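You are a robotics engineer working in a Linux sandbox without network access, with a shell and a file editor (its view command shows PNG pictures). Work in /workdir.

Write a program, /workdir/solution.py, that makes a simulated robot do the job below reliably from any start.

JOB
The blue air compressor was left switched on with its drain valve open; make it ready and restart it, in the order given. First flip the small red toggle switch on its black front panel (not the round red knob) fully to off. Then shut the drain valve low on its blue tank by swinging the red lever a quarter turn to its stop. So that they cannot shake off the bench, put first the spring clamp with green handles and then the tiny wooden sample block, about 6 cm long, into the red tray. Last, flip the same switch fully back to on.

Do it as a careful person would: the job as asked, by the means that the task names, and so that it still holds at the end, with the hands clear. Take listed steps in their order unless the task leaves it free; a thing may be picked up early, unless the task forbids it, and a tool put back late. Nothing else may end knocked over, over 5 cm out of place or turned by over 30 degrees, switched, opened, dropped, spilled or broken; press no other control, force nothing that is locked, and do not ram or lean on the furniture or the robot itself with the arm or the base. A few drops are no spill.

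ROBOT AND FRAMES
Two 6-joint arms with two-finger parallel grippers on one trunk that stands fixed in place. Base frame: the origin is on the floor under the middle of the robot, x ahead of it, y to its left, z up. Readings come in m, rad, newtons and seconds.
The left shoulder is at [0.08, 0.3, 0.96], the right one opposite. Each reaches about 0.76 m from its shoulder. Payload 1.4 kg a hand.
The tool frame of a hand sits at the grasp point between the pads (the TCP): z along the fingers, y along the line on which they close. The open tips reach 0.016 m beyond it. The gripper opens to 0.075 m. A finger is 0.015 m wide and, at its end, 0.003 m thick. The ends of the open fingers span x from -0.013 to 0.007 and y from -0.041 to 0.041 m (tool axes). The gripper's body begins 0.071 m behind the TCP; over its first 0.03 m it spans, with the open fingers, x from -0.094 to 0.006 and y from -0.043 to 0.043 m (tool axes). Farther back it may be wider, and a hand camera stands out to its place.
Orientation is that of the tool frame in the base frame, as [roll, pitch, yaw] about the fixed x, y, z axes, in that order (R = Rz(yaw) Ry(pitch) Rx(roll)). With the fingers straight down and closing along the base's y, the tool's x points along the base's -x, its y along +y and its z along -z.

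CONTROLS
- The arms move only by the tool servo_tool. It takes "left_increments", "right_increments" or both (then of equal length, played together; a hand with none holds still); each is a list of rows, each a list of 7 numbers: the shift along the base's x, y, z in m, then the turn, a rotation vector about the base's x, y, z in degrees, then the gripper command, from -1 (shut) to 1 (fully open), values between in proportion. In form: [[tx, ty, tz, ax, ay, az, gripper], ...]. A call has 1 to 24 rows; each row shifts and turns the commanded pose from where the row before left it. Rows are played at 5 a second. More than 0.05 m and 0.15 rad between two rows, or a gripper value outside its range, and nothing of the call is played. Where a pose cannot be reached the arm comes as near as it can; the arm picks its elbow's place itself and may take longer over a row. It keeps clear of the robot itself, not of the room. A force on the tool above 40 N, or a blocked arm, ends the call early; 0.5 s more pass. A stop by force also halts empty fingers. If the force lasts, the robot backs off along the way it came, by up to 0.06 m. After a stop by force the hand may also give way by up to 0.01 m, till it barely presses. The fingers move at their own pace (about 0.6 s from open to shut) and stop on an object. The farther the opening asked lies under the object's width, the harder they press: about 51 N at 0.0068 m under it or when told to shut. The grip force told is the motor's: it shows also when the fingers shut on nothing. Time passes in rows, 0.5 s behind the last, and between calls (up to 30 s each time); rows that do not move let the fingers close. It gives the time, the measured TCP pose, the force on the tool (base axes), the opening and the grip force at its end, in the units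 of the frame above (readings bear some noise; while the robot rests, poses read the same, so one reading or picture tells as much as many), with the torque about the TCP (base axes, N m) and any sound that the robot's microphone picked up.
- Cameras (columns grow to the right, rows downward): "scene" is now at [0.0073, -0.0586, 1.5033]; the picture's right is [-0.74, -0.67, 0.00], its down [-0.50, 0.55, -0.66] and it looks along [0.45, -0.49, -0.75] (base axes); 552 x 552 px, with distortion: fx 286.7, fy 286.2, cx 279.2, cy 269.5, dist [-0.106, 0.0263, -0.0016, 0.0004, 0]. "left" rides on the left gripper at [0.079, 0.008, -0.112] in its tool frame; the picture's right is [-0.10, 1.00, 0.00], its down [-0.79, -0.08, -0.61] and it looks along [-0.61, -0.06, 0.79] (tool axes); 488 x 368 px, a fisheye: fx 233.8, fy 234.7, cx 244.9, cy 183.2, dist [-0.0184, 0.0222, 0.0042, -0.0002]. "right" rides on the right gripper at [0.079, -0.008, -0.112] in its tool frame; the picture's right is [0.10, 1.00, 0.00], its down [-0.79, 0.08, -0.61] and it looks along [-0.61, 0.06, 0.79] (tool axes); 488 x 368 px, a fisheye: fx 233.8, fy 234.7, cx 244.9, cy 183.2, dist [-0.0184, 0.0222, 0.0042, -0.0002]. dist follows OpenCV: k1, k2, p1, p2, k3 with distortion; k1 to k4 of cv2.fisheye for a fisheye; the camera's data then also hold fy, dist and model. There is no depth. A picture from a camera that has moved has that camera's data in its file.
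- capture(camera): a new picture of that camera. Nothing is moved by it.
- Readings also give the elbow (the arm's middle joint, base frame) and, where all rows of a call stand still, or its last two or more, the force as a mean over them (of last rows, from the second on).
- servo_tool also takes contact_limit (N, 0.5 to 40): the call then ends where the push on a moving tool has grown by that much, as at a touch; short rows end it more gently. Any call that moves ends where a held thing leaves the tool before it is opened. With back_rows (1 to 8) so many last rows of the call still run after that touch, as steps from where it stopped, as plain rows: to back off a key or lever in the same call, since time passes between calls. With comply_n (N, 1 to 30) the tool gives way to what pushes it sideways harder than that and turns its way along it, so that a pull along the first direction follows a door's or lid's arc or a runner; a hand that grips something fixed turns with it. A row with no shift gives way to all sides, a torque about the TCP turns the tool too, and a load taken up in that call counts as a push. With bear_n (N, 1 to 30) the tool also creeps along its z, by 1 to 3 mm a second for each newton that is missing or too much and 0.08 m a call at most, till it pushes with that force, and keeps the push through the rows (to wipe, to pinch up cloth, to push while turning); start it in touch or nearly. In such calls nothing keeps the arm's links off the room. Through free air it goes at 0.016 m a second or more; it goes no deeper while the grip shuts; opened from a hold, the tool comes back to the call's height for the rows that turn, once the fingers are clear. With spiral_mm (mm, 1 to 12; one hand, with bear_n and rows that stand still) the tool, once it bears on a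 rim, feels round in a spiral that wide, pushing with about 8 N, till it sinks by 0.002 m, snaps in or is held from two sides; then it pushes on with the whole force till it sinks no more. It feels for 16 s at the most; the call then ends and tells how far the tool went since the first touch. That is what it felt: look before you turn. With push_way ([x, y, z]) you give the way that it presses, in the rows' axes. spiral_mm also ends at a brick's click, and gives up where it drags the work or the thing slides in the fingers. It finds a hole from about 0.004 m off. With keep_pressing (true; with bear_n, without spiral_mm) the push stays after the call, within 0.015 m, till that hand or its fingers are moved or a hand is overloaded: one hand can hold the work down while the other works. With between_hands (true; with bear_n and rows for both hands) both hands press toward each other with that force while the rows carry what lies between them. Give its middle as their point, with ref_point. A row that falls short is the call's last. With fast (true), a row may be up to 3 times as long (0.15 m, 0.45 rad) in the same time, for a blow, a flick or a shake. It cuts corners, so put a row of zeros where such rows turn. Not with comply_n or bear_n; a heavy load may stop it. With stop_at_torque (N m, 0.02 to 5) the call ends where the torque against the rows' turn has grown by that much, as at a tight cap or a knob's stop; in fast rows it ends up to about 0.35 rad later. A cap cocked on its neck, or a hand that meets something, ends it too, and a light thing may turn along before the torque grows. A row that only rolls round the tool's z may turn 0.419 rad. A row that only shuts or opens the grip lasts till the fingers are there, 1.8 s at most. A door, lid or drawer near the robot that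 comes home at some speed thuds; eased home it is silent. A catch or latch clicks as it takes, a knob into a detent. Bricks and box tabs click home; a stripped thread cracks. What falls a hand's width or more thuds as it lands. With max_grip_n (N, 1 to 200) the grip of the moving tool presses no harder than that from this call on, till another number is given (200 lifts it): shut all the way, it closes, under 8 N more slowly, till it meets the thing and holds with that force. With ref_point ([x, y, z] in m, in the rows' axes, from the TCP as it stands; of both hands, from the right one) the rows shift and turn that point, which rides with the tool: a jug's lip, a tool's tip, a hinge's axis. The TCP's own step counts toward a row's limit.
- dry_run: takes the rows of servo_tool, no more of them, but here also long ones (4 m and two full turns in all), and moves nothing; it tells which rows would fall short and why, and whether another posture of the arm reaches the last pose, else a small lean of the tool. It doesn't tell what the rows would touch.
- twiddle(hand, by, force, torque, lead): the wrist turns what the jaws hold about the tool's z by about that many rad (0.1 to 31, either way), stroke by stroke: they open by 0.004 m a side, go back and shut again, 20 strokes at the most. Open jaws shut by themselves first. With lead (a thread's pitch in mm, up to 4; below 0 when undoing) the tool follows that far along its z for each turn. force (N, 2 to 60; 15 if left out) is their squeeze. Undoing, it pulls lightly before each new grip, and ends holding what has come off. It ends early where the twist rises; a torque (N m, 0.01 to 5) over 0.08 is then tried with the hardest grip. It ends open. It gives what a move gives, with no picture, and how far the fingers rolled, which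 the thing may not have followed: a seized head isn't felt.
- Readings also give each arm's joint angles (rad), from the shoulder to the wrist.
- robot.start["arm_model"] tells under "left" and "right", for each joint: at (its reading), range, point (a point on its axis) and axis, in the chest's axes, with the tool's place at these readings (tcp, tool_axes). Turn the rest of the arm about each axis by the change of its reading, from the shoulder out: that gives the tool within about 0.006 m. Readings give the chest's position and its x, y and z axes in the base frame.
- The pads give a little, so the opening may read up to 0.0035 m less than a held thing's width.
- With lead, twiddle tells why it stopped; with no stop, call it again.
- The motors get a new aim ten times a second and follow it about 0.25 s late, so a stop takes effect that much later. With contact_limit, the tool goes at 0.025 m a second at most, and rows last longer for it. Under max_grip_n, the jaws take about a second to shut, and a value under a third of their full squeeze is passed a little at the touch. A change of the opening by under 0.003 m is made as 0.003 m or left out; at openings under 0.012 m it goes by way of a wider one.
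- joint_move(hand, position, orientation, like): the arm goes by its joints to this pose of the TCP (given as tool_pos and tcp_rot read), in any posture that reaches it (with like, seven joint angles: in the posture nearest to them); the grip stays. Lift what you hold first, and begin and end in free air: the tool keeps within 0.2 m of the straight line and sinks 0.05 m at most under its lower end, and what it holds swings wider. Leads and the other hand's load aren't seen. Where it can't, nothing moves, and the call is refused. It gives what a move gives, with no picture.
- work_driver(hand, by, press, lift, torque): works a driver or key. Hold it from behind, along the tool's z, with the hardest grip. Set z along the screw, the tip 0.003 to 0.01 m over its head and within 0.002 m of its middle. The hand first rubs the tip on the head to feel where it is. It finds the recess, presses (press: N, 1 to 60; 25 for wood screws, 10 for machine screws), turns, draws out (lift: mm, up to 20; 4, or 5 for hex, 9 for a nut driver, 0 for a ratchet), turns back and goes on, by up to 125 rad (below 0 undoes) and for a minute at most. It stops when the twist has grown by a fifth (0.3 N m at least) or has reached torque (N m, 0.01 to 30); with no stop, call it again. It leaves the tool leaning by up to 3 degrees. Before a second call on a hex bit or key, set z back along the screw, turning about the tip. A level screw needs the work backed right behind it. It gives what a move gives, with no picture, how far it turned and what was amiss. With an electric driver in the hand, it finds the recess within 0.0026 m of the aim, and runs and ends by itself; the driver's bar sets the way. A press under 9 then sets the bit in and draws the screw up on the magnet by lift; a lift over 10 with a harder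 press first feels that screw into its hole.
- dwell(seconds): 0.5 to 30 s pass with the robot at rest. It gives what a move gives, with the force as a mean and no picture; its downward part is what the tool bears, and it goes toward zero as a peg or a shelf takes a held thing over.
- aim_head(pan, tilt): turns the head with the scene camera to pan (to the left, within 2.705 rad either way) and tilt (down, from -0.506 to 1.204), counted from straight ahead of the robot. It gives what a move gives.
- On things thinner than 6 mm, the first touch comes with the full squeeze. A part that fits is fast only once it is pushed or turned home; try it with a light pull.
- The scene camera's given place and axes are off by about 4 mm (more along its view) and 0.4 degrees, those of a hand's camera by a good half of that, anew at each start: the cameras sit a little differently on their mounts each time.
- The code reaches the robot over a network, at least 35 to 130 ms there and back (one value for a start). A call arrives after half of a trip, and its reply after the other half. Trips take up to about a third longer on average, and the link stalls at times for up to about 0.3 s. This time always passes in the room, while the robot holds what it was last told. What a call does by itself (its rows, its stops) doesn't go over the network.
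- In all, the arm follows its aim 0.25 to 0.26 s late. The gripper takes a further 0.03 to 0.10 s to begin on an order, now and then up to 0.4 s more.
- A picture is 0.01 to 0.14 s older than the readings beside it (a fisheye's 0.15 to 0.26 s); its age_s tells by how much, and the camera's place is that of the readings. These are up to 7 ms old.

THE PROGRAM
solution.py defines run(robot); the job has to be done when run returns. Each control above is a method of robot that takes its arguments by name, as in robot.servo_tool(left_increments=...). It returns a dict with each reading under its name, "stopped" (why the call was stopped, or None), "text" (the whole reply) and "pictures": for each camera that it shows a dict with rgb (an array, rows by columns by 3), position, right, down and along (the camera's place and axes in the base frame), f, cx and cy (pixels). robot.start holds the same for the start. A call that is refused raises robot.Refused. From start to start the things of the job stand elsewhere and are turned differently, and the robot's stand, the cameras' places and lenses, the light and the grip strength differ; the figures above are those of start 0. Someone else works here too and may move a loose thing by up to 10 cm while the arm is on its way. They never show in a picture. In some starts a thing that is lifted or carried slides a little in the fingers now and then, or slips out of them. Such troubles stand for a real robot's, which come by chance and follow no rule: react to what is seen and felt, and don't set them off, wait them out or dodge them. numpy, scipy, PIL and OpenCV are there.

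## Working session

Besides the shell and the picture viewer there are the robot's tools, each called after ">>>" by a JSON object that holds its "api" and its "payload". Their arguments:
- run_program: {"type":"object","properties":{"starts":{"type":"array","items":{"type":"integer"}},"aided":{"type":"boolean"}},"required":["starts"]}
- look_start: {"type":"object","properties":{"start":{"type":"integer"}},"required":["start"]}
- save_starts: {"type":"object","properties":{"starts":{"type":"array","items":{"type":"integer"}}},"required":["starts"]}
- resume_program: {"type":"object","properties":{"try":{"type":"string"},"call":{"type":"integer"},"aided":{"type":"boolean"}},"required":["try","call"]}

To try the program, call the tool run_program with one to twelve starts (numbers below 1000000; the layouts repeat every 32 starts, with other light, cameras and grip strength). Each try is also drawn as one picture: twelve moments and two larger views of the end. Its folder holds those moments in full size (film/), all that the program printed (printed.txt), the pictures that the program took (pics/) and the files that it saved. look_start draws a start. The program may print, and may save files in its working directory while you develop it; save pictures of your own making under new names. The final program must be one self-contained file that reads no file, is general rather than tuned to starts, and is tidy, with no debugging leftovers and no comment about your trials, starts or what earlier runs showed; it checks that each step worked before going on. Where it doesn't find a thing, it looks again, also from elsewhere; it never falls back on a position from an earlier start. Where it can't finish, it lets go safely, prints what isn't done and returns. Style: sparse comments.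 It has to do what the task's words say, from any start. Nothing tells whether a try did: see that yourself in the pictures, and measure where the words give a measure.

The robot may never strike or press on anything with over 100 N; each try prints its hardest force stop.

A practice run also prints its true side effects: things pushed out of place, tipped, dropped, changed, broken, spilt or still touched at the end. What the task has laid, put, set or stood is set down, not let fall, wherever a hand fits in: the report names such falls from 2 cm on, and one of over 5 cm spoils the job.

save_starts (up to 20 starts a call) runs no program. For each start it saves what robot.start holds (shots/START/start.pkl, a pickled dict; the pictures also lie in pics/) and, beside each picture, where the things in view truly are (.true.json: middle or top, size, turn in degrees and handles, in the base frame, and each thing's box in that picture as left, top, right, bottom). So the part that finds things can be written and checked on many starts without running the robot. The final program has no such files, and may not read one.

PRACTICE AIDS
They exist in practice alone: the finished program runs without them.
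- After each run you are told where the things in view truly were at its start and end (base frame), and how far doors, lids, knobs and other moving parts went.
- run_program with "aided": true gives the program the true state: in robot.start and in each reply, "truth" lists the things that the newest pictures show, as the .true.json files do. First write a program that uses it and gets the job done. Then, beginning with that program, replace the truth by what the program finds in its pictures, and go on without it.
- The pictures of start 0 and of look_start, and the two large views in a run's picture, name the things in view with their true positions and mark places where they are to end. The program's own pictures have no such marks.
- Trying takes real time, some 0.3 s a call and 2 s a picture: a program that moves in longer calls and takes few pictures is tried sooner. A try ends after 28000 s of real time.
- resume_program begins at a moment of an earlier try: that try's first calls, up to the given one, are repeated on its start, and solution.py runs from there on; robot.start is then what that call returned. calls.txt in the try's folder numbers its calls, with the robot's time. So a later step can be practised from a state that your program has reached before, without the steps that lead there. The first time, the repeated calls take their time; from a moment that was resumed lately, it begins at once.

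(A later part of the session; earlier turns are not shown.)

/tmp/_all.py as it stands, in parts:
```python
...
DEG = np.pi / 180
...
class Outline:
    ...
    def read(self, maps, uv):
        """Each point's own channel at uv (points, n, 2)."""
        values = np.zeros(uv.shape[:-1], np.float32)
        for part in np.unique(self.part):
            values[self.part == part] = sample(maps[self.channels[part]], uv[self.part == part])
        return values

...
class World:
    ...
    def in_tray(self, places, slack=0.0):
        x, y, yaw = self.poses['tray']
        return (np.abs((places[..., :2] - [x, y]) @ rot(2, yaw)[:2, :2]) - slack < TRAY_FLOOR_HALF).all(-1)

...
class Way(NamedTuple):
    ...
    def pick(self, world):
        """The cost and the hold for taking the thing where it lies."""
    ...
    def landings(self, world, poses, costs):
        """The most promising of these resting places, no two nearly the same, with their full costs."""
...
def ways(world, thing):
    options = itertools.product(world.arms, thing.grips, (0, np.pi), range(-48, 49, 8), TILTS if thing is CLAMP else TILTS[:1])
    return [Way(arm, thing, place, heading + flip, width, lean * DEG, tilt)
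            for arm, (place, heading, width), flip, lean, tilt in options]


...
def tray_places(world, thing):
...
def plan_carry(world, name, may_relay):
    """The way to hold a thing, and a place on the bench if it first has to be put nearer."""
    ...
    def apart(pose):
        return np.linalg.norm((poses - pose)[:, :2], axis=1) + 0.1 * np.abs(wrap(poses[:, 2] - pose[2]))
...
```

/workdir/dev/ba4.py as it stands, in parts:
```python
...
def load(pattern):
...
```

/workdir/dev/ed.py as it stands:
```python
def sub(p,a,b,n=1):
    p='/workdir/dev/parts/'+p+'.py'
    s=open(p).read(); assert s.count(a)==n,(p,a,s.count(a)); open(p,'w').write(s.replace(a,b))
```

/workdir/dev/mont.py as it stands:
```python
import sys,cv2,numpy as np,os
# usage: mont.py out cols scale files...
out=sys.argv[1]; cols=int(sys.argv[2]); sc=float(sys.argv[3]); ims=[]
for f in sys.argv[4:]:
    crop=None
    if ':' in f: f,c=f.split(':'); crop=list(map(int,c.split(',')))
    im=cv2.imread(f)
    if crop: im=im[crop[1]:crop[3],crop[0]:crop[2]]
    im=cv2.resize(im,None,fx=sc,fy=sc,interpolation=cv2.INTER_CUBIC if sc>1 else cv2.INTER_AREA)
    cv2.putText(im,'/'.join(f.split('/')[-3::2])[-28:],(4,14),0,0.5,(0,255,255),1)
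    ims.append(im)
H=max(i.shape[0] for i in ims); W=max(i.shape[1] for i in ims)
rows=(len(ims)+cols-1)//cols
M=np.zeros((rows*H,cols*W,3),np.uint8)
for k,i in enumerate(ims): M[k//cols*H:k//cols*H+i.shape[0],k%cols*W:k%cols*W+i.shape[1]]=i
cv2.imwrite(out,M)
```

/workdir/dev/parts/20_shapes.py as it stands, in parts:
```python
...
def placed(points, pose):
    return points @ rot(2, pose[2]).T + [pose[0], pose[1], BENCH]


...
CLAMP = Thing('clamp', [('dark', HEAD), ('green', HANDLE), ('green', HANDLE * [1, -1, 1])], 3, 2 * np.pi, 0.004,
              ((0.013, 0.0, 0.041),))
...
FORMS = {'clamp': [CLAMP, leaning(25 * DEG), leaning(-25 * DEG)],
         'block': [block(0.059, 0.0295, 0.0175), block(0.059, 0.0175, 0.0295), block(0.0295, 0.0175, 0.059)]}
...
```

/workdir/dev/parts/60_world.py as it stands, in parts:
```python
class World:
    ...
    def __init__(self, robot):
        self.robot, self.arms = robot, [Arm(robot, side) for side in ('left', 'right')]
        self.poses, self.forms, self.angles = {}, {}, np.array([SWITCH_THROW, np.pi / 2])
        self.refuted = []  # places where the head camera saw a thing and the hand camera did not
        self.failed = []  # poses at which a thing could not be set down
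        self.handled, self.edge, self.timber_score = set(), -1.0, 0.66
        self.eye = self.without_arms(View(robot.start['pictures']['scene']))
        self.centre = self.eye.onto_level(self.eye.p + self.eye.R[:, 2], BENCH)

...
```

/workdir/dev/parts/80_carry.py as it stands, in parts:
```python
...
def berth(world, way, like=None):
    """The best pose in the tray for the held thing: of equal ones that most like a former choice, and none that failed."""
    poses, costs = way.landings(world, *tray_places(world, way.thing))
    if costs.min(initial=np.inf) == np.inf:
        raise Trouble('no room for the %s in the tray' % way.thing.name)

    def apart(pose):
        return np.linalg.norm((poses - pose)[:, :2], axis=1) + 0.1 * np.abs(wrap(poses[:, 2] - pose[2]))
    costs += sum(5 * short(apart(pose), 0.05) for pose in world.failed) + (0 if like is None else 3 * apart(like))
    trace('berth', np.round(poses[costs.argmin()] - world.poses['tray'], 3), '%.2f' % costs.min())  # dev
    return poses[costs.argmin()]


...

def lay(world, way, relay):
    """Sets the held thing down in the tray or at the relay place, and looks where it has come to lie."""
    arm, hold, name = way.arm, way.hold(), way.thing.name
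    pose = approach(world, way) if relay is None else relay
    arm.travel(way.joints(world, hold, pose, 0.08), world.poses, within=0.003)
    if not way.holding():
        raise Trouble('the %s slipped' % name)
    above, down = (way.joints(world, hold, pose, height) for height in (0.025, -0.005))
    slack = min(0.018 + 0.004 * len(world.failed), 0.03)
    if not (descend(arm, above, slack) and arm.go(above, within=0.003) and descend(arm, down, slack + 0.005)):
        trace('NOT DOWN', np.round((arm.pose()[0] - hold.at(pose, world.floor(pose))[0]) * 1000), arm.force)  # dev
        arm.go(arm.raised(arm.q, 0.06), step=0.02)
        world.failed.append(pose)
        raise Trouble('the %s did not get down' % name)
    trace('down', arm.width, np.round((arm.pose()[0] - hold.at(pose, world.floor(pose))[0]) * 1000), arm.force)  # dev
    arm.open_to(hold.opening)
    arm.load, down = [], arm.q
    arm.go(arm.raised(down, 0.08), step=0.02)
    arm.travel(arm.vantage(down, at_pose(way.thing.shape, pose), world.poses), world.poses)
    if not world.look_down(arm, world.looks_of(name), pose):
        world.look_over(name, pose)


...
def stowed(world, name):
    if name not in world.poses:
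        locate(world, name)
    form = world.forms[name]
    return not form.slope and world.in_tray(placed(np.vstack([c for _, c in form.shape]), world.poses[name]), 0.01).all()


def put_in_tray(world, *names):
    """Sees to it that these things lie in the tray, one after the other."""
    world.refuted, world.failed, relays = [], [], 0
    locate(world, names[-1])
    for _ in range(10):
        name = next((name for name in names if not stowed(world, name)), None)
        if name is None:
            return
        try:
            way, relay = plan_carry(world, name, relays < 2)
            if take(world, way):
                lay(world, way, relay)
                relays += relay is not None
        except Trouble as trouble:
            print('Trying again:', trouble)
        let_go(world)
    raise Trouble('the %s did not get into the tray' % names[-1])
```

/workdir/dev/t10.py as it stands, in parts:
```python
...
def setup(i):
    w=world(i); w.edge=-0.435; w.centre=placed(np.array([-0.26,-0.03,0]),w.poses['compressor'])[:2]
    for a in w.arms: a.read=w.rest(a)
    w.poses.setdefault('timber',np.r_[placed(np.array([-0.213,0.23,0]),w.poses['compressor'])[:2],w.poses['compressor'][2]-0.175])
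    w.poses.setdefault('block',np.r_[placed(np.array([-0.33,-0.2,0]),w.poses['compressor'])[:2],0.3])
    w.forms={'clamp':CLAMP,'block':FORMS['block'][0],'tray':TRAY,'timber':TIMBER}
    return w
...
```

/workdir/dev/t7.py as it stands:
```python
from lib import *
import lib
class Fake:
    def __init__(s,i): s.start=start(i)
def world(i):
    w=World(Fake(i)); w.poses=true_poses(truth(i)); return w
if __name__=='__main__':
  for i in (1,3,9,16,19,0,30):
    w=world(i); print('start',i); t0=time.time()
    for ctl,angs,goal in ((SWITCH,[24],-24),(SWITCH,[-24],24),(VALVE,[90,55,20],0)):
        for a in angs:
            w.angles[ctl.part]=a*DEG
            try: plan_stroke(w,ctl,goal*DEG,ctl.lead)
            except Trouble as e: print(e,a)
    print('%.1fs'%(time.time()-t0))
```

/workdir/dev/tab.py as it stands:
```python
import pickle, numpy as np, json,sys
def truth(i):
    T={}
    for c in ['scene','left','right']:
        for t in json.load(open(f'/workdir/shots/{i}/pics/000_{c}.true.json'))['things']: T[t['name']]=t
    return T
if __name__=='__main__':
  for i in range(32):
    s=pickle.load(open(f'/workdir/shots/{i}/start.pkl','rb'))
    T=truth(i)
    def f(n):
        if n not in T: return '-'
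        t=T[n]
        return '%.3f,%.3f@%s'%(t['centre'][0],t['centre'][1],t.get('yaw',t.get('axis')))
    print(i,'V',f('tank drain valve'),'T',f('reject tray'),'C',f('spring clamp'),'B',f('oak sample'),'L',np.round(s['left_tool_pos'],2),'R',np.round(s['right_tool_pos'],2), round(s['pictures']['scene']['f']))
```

```bash
cd /workdir/dev/parts; cat 70_controls.py; cat ../harness.py ../build.py ../t10.py
```

```text
# The arms are too soft to push switch or lever over, but they twist well: each is pinched and turned about its axis.

class Control(NamedTuple):
    name: str
    part: int
    ends: tuple
    slack: float  # how near to an end it must be seen
    snaps: bool
    pivot: np.ndarray
    axis: tuple
    points: tuple  # where the handle points at angle 0
    radius: float  # where it is pinched
    size: tuple  # its length and width between the pads
    pad: float  # how far beyond the TCP the pads take it
    lead: float  # how far the jaws may be turned ahead of it
    box: tuple
    pitches: range
    rolls: range


SWITCH = Control('switch', 0, (-SWITCH_THROW, SWITCH_THROW), 12 * DEG, True, SWITCH_PIVOT, (0, 1, 0), (-1, 0, 0),
                 0.016, (0.02, 0.007), 0.008, 27 * DEG, PADDLE_BOX, range(-20, 21, 2), range(-95, -84, 5))
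VALVE = Control('valve', 1, (0.0, np.pi / 2), 4 * DEG, False, VALVE_PIVOT, (-1, 0, 0), (0, -1, 0),
                0.019, (0.048, 0.0124), 0.006, 82 * DEG, LEVER_BOX, range(8, 33, 4), range(-112, -69, 6))
STAND_OFF = 0.055


def plan_stroke(world, control, goal, most_lead):
    """The arm, the opening, the turning axis and the poses (p, R) of the best stroke toward `goal`."""
    pose, angle = world.poses['compressor'], np.clip(world.angles[control.part], *control.ends)
    frame, pivot = rot(2, pose[2]), placed(control.pivot, pose)
    along = frame @ Rotation.from_rotvec(angle * np.array(control.axis)).apply(control.points)
    axis = frame @ control.axis * (1 if goal > np.mean(control.ends) else -1)
    yaw, pitch, roll, swivel = np.array(list(itertools.product(
        range(-35, 26, 5), control.pitches, control.rolls, (0, 1)))).T
    R = frame @ tool_rot(yaw * DEG, pitch * DEG, roll * DEG)
    lead = wrap(np.arctan2(-R[..., 1] @ along, R[..., 1] @ np.cross(axis, along)) - 0.7, np.pi) + 0.7
    askew = np.abs(R[..., 1] @ axis)
    keep = (lead > 0) & (lead < most_lead) & (askew < 0.37)
    dislike = 3 * askew ** 2 + (yaw * DEG) ** 2 + 0.2 * swivel
    R, lead, swivel, dislike = (values[keep, None] for values in (R, lead, swivel, dislike))
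    opening = min(0.072, np.dot(control.size, [np.sin(lead.max()), np.cos(lead.max())]) + 0.022)
    turns = np.arange(0, abs(goal - angle) + 0.27, 0.1)
    if control.snaps:  # the squeeze draws the paddle in line with the jaws, and it goes the last bit by itself
        dislike = dislike + 10 * np.maximum(abs(goal - angle) - 0.15 - turns - lead, 0) + turns
    else:
        dislike = dislike + 3 * (turns[-1] - turns)
    swing = Rotation.from_rotvec(turns[:, None] * axis).as_matrix()
    # The handle can swivel between the pads, which lets the fingers keep their heading.
    heading = apply(np.swapaxes(swing @ R, -1, -2), R[..., 2])
    R = swing @ R @ rot(1, swivel * np.arctan2(heading[..., 0], heading[..., 2]))
    p = pivot + control.radius * swing @ along - R @ [-0.002, 0, control.pad]
    best = (np.inf,)
    for arm in world.arms:
        q, spare = arm.solve(p, R)
        back, spare_back = arm.solve(p - STAND_OFF * R[..., 2], R)
        fine = np.cumprod((spare > 0.03) & (spare_back > 0.03), 1) > 0
        fingers, rest, height = np.minimum(*(arm.gaps(j[fine], opening, world.poses, [control.box]) for j in (q, back)))
        cost = np.full(fine.shape, np.inf)
        cost[fine] = np.where((fingers > 0) & (rest > 0.004) & (height > 0.012), 0, np.inf)
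        cost[fine] += 3 * short(rest, 0.025) + 2 * short(height, 0.04) + 2 * short(fingers, 0.006) + short(spare[fine], 0.2)
        cost = np.maximum.accumulate(cost, 1) + dislike
        cost[:, :2] = np.inf
        k, last = np.unravel_index(cost.argmin(), cost.shape)
        if cost[k, last] < best[0]:
            best = cost[k, last], arm, opening, axis, p[k, :last + 1], R[k, :last + 1]
            note = 'stroke %s %s from %.0f: cost %.2f ypr %s sw %d lead %.0f turn %.0f open %.3f gaps %s' % (control.name, arm.side, angle / DEG, cost[k, last], np.round(Rotation.from_matrix(frame.T @ R[k, 0] @ LEVEL.T).as_euler('ZYX', degrees=True)), swivel[k, 0], lead[k, 0] / DEG, turns[last] / DEG, opening, np.round(np.min(arm.gaps(q[k, :last + 1], opening, world.poses, [control.box]), 1) * 1000))  # dev
    if best[0] == np.inf:
        raise Trouble('the %s is out of reach' % control.name)
    trace(note)  # dev
    return best[1:]


def twist(arm, stroke, axis, limit):
    """Takes a pinched handle through the stroke's joint angles. True if it would not follow."""
    start = arm.read - stroke[0]
    for before, q in zip(stroke, stroke[1:]):
        moved = arm.play([start + q + np.clip(q - before, -1.3 * arm.FRICTION, 1.3 * arm.FRICTION)], step=0.02)
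        behind = Rotation.from_matrix(arm.chain.fk(arm.aim)[1] @ arm.chain.fk(arm.read)[1].T).as_rotvec() @ axis
        trace('  twist %.3f' % behind, 'width', arm.width, 'lag', np.round((arm.aim - arm.read) * 1000), arm.force)  # dev
        if behind > limit or not moved:
            return True
    return False


def set_control(world, control, goal):
    """Turns a control to one of its ends, stroke by stroke, until the hand camera shows it there."""
    twist_limit, most_lead = 0.125, control.lead
    for _ in range(9):
        angle, planned = world.angles[control.part], world.poses['compressor']
        arm, opening, axis, places, axes = plan_stroke(world, control, goal, most_lead)

        def joints(back=0.0):
            p, R = shifted(places, axes, planned, world.poses['compressor'])
            return arm.solve(p - back * R[..., 2], R)[0]

        def inspect():
            for back in (0.0, 0.03, -0.02):
                if back:
                    arm.go(joints(STAND_OFF + back)[0])
                if world.look_at_panel(arm)[control.part]:
                    return world.angles[control.part]
            raise Trouble('the %s cannot be made out' % control.name)

        world.employ(arm)
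        arm.set_grip(opening)
        arm.travel(joints(STAND_OFF)[0], world.poses)
        if abs(inspect() - angle) > 0.3:
            if abs(world.angles[control.part] - goal) < control.slack:
                return
            continue
        arm.go(joints(0.028)[0], within=0.002)
        world.look_at_panel(arm)
        arm.go(joints(0.028)[0], within=0.002)
        if not arm.close_in(joints()[0]):
            arm.draw_back(0.03)
            continue
        arm.open_to(0.0, max_grip_n=200)
        trace('pinched', arm.width, 'force', arm.force)  # dev
        first = arm.pose()[1]
        stalled = arm.width > 0.003 and twist(arm, joints(), axis, twist_limit)
        turned = Rotation.from_matrix(arm.pose()[1] @ first.T).as_rotvec() @ axis
        arm.play([arm.read])
        arm.open_to(min(arm.width + 0.018, opening))
        if control.snaps:
            arm.draw_back(0.006)
            arm.press(4.5 * np.sign(goal) * UP)
            trace('pressed', np.round((arm.aim - arm.read) * 1000), arm.force)  # dev
            arm.play([arm.read])
        arm.draw_back(0.045)
        arm.recover()
        arm.go(joints(STAND_OFF)[0])
        world.angles[control.part] = goal if control.snaps else max(angle - turned, goal)
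        if abs(inspect() - goal) < control.slack:
            return
        twist_limit = min(twist_limit + 0.03 * stalled, 0.2)
        most_lead = max(most_lead - 0.15 * control.snaps, 0.15)
    raise Trouble('the %s did not get to its stop' % control.name)


import pickle, time
np.set_printoptions(precision=3, suppress=True, linewidth=170)
VERBOSE = 1
STATE = {'truth': {}, 't': 0.0, 'n': 0, 'pic': 0, 'log': []}


def trace(*a, level=1):
    line = '[%3d %5.1f] ' % (STATE['n'], STATE['t']) + ' '.join(str(x) for x in a)
    with open('trace.txt', 'a') as f:
        f.write(line + '\n')
    if level <= VERBOSE - 1:
        print(line)


def true_poses(T):
    o = {}
    if 'tank drain valve' in T:
        v = T['tank drain valve']; yaw = np.arctan2(-v['axis'][1], -v['axis'][0]); o['compressor'] = np.r_[np.array(v['pivot'][:2]) + rot(2, yaw)[:2, :2] @ [0.005, 0.06], yaw]
    for k, n in (('tray', 'reject tray'), ('block', 'oak sample'), ('timber', 'newel block')):
        if n in T: o[k] = np.r_[T[n]['centre'][:2], T[n]['yaw'] * DEG]
    if 'spring clamp' in T:
        t = T['spring clamp']; y = t['yaw'] * DEG; o['clamp'] = np.r_[np.array(t['centre'][:2]) - rot(2, y)[:2, :2] @ [-0.0129, 0.0218], y]
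    return o


def versus(name, pose):
    T = true_poses(STATE['truth'])
    if name not in T or pose is None: return np.round(pose, 3) if pose is not None else ''
    d = pose - T[name]
    return 'off %.0f %.0f %.0f' % (d[0] * 1000, d[1] * 1000, wrap(d[2], 2 * np.pi if name == 'clamp' else np.pi) / DEG)


def now(name):
    return STATE['truth'].get(name, {}).get('now')


def snap(view, shapes, tag):
    im = view.rgb[:, :, ::-1].copy()
    im[view.hidden > 0] = (im[view.hidden > 0] * 0.8 + [30, 0, 30]).astype(np.uint8)
    for sh in shapes:
        o = Outline(view, sh, 3); uv, n = o.drawn(sh, view.project)
        for p in uv[::2]:
            if np.abs(p).max() < 2000: cv2.circle(im, tuple((p * 16).astype(int)), 10, (0, 255, 255), -1, cv2.LINE_AA, 4)
    cv2.imwrite('fit_%03d_%s.jpg' % (STATE['n'], tag), im, [cv2.IMWRITE_JPEG_QUALITY, 92])


class Spy:
    def __init__(self, robot):
        self._r, self.start, self.Refused = robot, robot.start, robot.Refused
        self._see(robot.start)

    def _see(self, r):
        for t in r.get('truth') or []: STATE['truth'][t['name']] = t
        STATE['t'] = r.get('t', STATE['t'])

    def __getattr__(self, name):
        f = getattr(self._r, name)
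        def call(**kw):
            if STATE['n'] > 420: raise SystemExit('dev call limit')
            r = f(**kw); STATE['n'] += 1; self._see(r)
            extra = {k: v for k, v in r.items() if not (k.startswith(('left', 'right', 'chest', 'head')) or k in ('t', 'text', 'truth', 'pictures', 'stopped', 'stops so far'))}
            if extra or r.get('stopped'): trace('   !', name, extra, r.get('stopped'), level=2)
            if name == 'capture': STATE['pic'] = r
            if name == 'dwell': STATE['dwell'] = r
            STATE['log'].append((name, {k: v for k, v in kw.items()}, {k: v for k, v in r.items() if k != 'pictures'}))
            return r
        return call


def spied(run):
    def go(robot):
        try:
            run(Spy(robot))
        finally:
            pickle.dump(STATE['log'], open('log.pkl', 'wb'))
    return go


_look_down = World.look_down


def _recorded(self, arm, forms, near, *a):
    state = dict(poses=dict(self.poses), side=arm.side, error=arm.error.copy(), load=list(arm.load), name=forms[0].name, near=near.copy(), camera=(arm.camera.p, arm.camera.R))
    out = _look_down(self, arm, forms, near, *a)
    state.update(pic={'pictures': STATE['pic']['pictures']}, dwell={k: v for k, v in STATE['dwell'].items() if k != 'pictures'}, true=true_poses(STATE['truth']))
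    pickle.dump(state, open('look_%03d.pkl' % STATE['n'], 'wb'))
    return out


World.look_down = _recorded
import sys,glob,re
src=''.join(open(f).read() for f in sorted(glob.glob('/workdir/dev/parts/*.py')))
if sys.argv[1:]==['final']:
    src=''.join(l for l in src.splitlines(True) if not l.rstrip().endswith('# dev'))
else:
    src+=open('/workdir/dev/harness.py').read()
    for f in sys.argv[1:]: src+='\n\n'+open(f).read()
    src+='\n\nrun = spied(run)\n'
open('/workdir/solution.py','w').write(src); compile(src,'solution.py','exec'); print(len(src.splitlines()),'lines')
from lib import *
from t7 import world
import lib
def setup(i):
    w=world(i); w.edge=-0.435; w.centre=placed(np.array([-0.26,-0.03,0]),w.poses['compressor'])[:2]
    for a in w.arms: a.read=w.rest(a)
    w.poses.setdefault('timber',np.r_[placed(np.array([-0.213,0.23,0]),w.poses['compressor'])[:2],w.poses['compressor'][2]-0.175])
    w.poses.setdefault('block',np.r_[placed(np.array([-0.33,-0.2,0]),w.poses['compressor'])[:2],0.3])
    w.forms={'clamp':CLAMP,'block':FORMS['block'][0],'tray':TRAY,'timber':TIMBER}
    return w
if __name__=='__main__':
  import lib; lib.VERB=len(sys.argv)>2; ims=[]
  for i in eval(sys.argv[1]):
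    w=setup(i); t0=time.time(); out=''
    im=np.full((250,250,3),255,np.uint8); c=w.centre
    def px(P): return (np.stack([125-(P[:,1]-c[1]+0.05)*400,125-(P[:,0]-c[0])*400],-1)).astype(np.int32)
    def dr(sh,pose,col):
        for _,C in at_pose(sh,pose): cv2.polylines(im,[cv2.convexHull(px(C))],True,col)
    for n in w.forms: dr(w.forms[n].shape,w.poses[n],(0,0,255) if n=='tray' else (150,150,150))
    for n in ('clamp','block'):
      for k in range(3):
        try: way,relay=plan_carry(w,n,k<1)
        except Trouble as e: out+=str(e); break
        out+=' | %s %s pick %.1f lean %.0f/%.0f'%(n[0],way.arm.side[0],way.pick(w)[0],way.lean/DEG,way.tilt/DEG)
        if relay is None:
            ps,cs=way.landings(w,*tray_places(w,way.thing)); w.poses[n]=p=ps[cs.argmin()]
            g=footprints(w,way.thing,[p[:2]],15*DEG); j=np.abs(wrap(g[0][:,2]-p[2])).argmin()
            q=way.arm.solve(*way.hold().at(p))[0]; gp=np.min(way.arm.gaps(way.arm.raised(q[None],np.array([0,.025,.06,.1])),way.hold().opening,w.poses,[n]),-1)
            out+=' gap %.0f f %.0f r %.0f'%(g[1][j]*1000,gp[0]*1000,gp[1]*1000)
        else: w.poses[n]=relay; out+=' RELAY'
        dr(way.thing.shape,w.poses[n],(0,150,0) if relay is None else (255,0,0))
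        if relay is None: break
    out+=' look %.2f'%min(a.lookout(w.poses['tray'][:2],w.poses)[0] for a in w.arms)
    print(i,out,'%.1fs'%(time.time()-t0)); cv2.putText(im,str(i),(3,14),0,0.5,(0,0,0)); ims.append(im)
  tile(ims,8,'/tmp/m%d.png'%i)
```

```bash
cd /workdir; sed -n 80,200p runs/019_start11/trace.txt | cut -c1-200 | tail -20; ls runs/019_start11 | head -80; cat dev/lib.py dev/t7.py | head -80
```

```text
[ 47 491.3]   go r 0 [-0.6 -0.5 -3.9] 0.5 deg moved [  2.  -9.  38. -19.   6.   6.] lag [  1. -17.   8.  -9.   2.   6.]
[ 49 492.4]    ! capture {'taken': ''} None
[ 49 492.4] look clamp right 1.02 marks 5 [ 31. -27.  27.  -7.  45.  87.] dp [-12.   4.   6.] change [0. 0. 0.] off -10 1 0
[ 49 492.4] spot timber [0. 0. 0. 0.] 
calls.txt
film
film.png
fit_009_block.jpg
fit_009_clamp.jpg
fit_009_tray.jpg
fit_012_block.jpg
fit_012_clamp.jpg
fit_012_tray.jpg
fit_016_clamp.jpg
fit_022_clamp.jpg
fit_025_clamp.jpg
fit_028_clamp.jpg
fit_031_clamp.jpg
fit_034_clamp.jpg
fit_037_clamp.jpg
fit_040_clamp.jpg
fit_043_clamp.jpg
fit_046_clamp.jpg
fit_049_clamp.jpg
log.pkl
look_016.pkl
look_022.pkl
look_025.pkl
look_028.pkl
look_031.pkl
look_034.pkl
look_037.pkl
look_040.pkl
look_043.pkl
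look_046.pkl
look_049.pkl
pics
printed.txt
solution.py
trace.txt
import glob,sys,os,pickle,json,time
_src=''.join(open(f).read() for f in sorted(glob.glob('/workdir/dev/parts/*.py')))
open('/tmp/_all.py','w').write(_src)
exec(compile(_src,'/tmp/_all.py','exec'))
np.set_printoptions(precision=3,suppress=True,linewidth=170)
sys.path.insert(0,'/workdir/dev')
from tab import truth
def start(i): return pickle.load(open(f'/workdir/shots/{i}/start.pkl','rb'))
def loadpic(path):
    pic=json.load(open(path+'.json')); pic['rgb']=cv2.imread(path+'.png')[:,:,::-1].copy(); return pic
def trace(*a,level=1):
    if level<=VERB: print(*a)
VERB=1
def true_poses(T):
    if isinstance(T,list): T={t['name']:t for t in T}
    o={}
    if 'tank drain valve' in T:
        v=T['tank drain valve']; yaw=np.arctan2(-v['axis'][1],-v['axis'][0]); o['compressor']=np.r_[np.array(v['pivot'][:2])+rot(2,yaw)[:2,:2]@[0.005,0.06],yaw]
    for k,n in (('tray','reject tray'),('block','oak sample'),('timber','newel block')):
        if n in T: o[k]=np.r_[T[n]['centre'][:2],T[n]['yaw']*DEG]
    if 'spring clamp' in T:
        t=T['spring clamp']; y=t['yaw']*DEG; o['clamp']=np.r_[np.array(t['centre'][:2])-rot(2,y)[:2,:2]@[-0.0129,0.0218],y]
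    return o
def draw(view,shapes,sc=2,hid=True):
    im=view.rgb[:,:,::-1].copy()
    if hid: im[view.hidden>0]=(im[view.hidden>0]*0.7+[50,0,50]).astype(np.uint8)
    im=cv2.resize(im,None,fx=sc,fy=sc,interpolation=cv2.INTER_CUBIC)
    for sh in shapes:
        o=Outline(view,sh,3); uv,n=o.drawn(sh,view.project)
        for p in uv:
            if np.abs(p).max()<2000: cv2.circle(im,tuple(((p+.5)*sc*16-8).astype(int)),10,(0,255,255),-1,cv2.LINE_AA,4)
    return im
def tile(ims,cols,path):
    H=max(i.shape[0] for i in ims); W=max(i.shape[1] for i in ims); M=np.zeros(((len(ims)+cols-1)//cols*H,cols*W,3),np.uint8)
    for k,i in enumerate(ims): M[k//cols*H:k//cols*H+i.shape[0],k%cols*W:k%cols*W+i.shape[1]]=i
    cv2.imwrite(path,M)

TRUE={}
def versus(name,pose):
    if name not in TRUE or pose is None: return ''
    d=pose-TRUE[name]; return 'off %.0f %.0f %.0f'%(d[0]*1000,d[1]*1000,wrap(d[2],2*np.pi if name=='clamp' else np.pi)/DEG)
def snap(*a): pass
def now(n): return None
from lib import *
import lib
class Fake:
    def __init__(s,i): s.start=start(i)
def world(i):
    w=World(Fake(i)); w.poses=true_poses(truth(i)); return w
if __name__=='__main__':
  for i in (1,3,9,16,19,0,30):
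    w=world(i); print('start',i); t0=time.time()
    for ctl,angs,goal in ((SWITCH,[24],-24),(SWITCH,[-24],24),(VALVE,[90,55,20],0)):
        for a in angs:
            w.angles[ctl.part]=a*DEG
            try: plan_stroke(w,ctl,goal*DEG,ctl.lead)
            except Trouble as e: print(e,a)
    print('%.1fs'%(time.time()-t0))
```

```bash
cd /workdir/dev; cat > t45.py <<'E'
from t10 import *
s=pickle.load(open('/workdir/runs/019_start11/look_049.pkl','rb'))
w=setup(11); w.poses=dict(s['poses']); print(w.poses)
for form in FORMS['clamp'][1:]:
  for blk in (True,False):
    w.poses=dict(s['poses'])
    if not blk: w.poses['block']=setup(11).poses['block']
    w.forms['clamp']=form
    free,options=tray_places(w,CLAMP),ways(w,CLAMP)
    taking=np.array([way.pick(w)[0] for way in options])
    laying=np.array([way.landings(w,*free)[1].min(initial=np.inf) for way in options])
    print(form.slope/DEG,blk,len(free[0]),np.sort(taking)[:5],np.sort(laying)[:5],np.sort(taking+laying)[:3])
    try: print(plan_carry(w,'clamp',True)[1])
    except Exception as e: print(repr(e))
E
python t45.py; python mont.py /tmp/a.png 2 1 ../runs/019_start11/fit_022_clamp.jpg ../runs/019_start11/fit_012_clamp.jpg
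```

```text
{'compressor': array([0.742, 0.22 , 0.003]), 'tray': array([0.558, 0.003, 1.564]), 'block': array([0.529, 0.063, 2.877]), 'clamp': array([ 0.543, -0.035, -0.083])}
25.0 True 232 [inf inf inf inf inf] [7.302 7.452 7.781 8.864 9.177] [inf inf inf]
lookout right 0.41 [ 0.73  0.76  0.55  1.15  0.15 -1.74]
AttributeError("'Fake' object has no attribute 'servo_tool'")
25.0 False 794 [inf inf inf inf inf] [3.104 3.304 3.644 3.712 5.107] [inf inf inf]
lookout right 0.41 [ 0.73  0.76  0.55  1.15  0.15 -1.74]
AttributeError("'Fake' object has no attribute 'servo_tool'")
-25.0 True 232 [0.219 0.278 0.278 0.375 0.375] [7.302 7.452 7.781 8.864 9.177] [11.594 12.746 12.783]
carry clamp left cost 10.76 pick 0.28 lay inf (best 7.30) lean -16 tilt 0 width 0.041  RELAY
[0.422 0.241 4.357]
-25.0 False 794 [0.219 0.278 0.278 0.375 0.375] [3.104 3.304 3.644 3.712 5.107] [6.968 8.031 9.579]
carry clamp left cost 6.41 pick 0.28 lay inf (best 3.10) lean -16 tilt 0 width 0.041  RELAY
[0.421 0.289 1.564]
```

View /tmp/a.png

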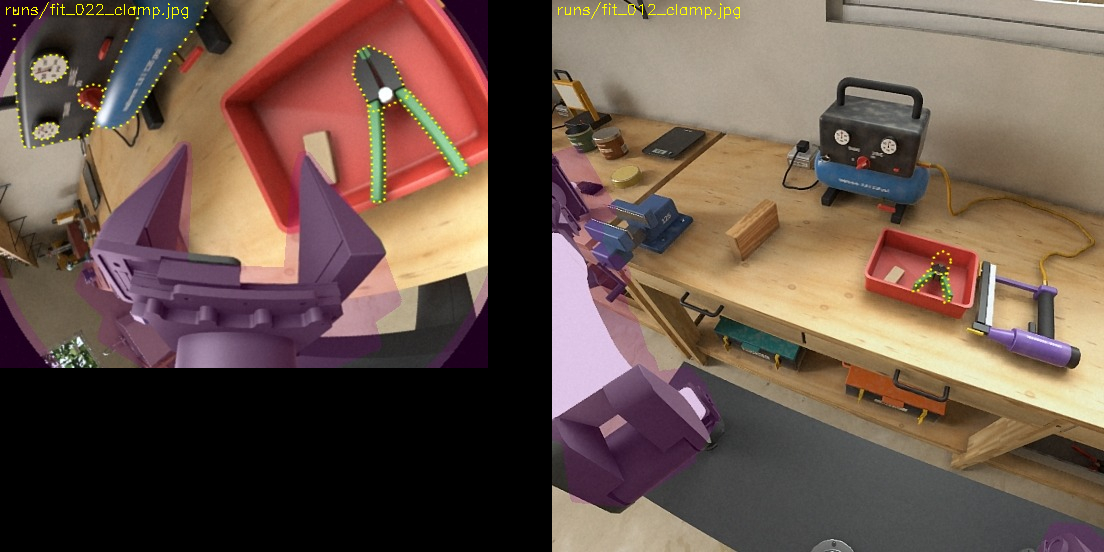

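```bash
cd /workdir/dev; cat > /tmp/e.py <<'E'
from ed import sub
sub('60_world', "self.failed = []  # poses at which a thing could not be set down", "self.failed = {name: [] for name in FORMS}  # poses at which a thing did not come to lie flat")
sub('80_carry', "for pose in world.failed) +", "for pose in world.failed[way.thing.name])\n    costs +=")
sub('80_carry', "costs += (0 if like is None else 3 * apart(like))", "costs += 0 if like is None else 3 * apart(like)")
sub('80_carry', "len(world.failed)", "len(world.failed[name])")
sub('80_carry', "world.failed.append(pose)", "world.failed[name].append(pose)")
sub('80_carry', """    form = world.forms[name]
    return not form.slope and world.in_tray(placed(np.vstack([c for _, c in form.shape]), world.poses[name]), 0.01).all()
""", """    corners = placed(np.vstack([c for _, c in world.forms[name].shape]), world.poses[name])
    if world.forms[name].slope:  # leaning on the rim will do only if it cannot be laid flat
        return len(world.failed[name]) > 2 and world.in_tray(corners.mean(0))
    return world.in_tray(corners, 0.01).all()
""")
sub('80_carry', "world.refuted, world.failed, relays = [], [], 0", "world.refuted, relays = [], 0")
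sub('80_carry', """            return
        try:
            way, relay""", """            return
        if world.forms[name].slope:
            world.failed[name].append(world.poses[name])
        try:
            way, relay""")
E
python /tmp/e.py 2>&1 || PYTHONSAFEPATH= python -c "import sys; sys.path.insert(0,'.'); exec(open('/tmp/e.py').read())"; grep -n "failed" parts/*.py; cd ..; python dev/build.py
```

```text
Traceback (most recent call last):
  File "/tmp/e.py", line 1, in <module>
    from ed import sub
ModuleNotFoundError: No module named 'ed'
parts/60_world.py:10:        self.failed = {name: [] for name in FORMS}  # poses at which a thing did not come to lie flat
parts/80_carry.py:214:    """The best pose in the tray for the held thing: of equal ones that most like a former choice, and none that failed."""
parts/80_carry.py:221:    costs += sum(5 * short(apart(pose), 0.05) for pose in world.failed[way.thing.name])
parts/80_carry.py:252:    slack = min(0.018 + 0.004 * len(world.failed[name]), 0.03)
parts/80_carry.py:256:        world.failed[name].append(pose)
parts/80_carry.py:303:        return len(world.failed[name]) > 2 and world.in_tray(corners.mean(0))
parts/80_carry.py:316:            world.failed[name].append(world.poses[name])
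1634 lines
```

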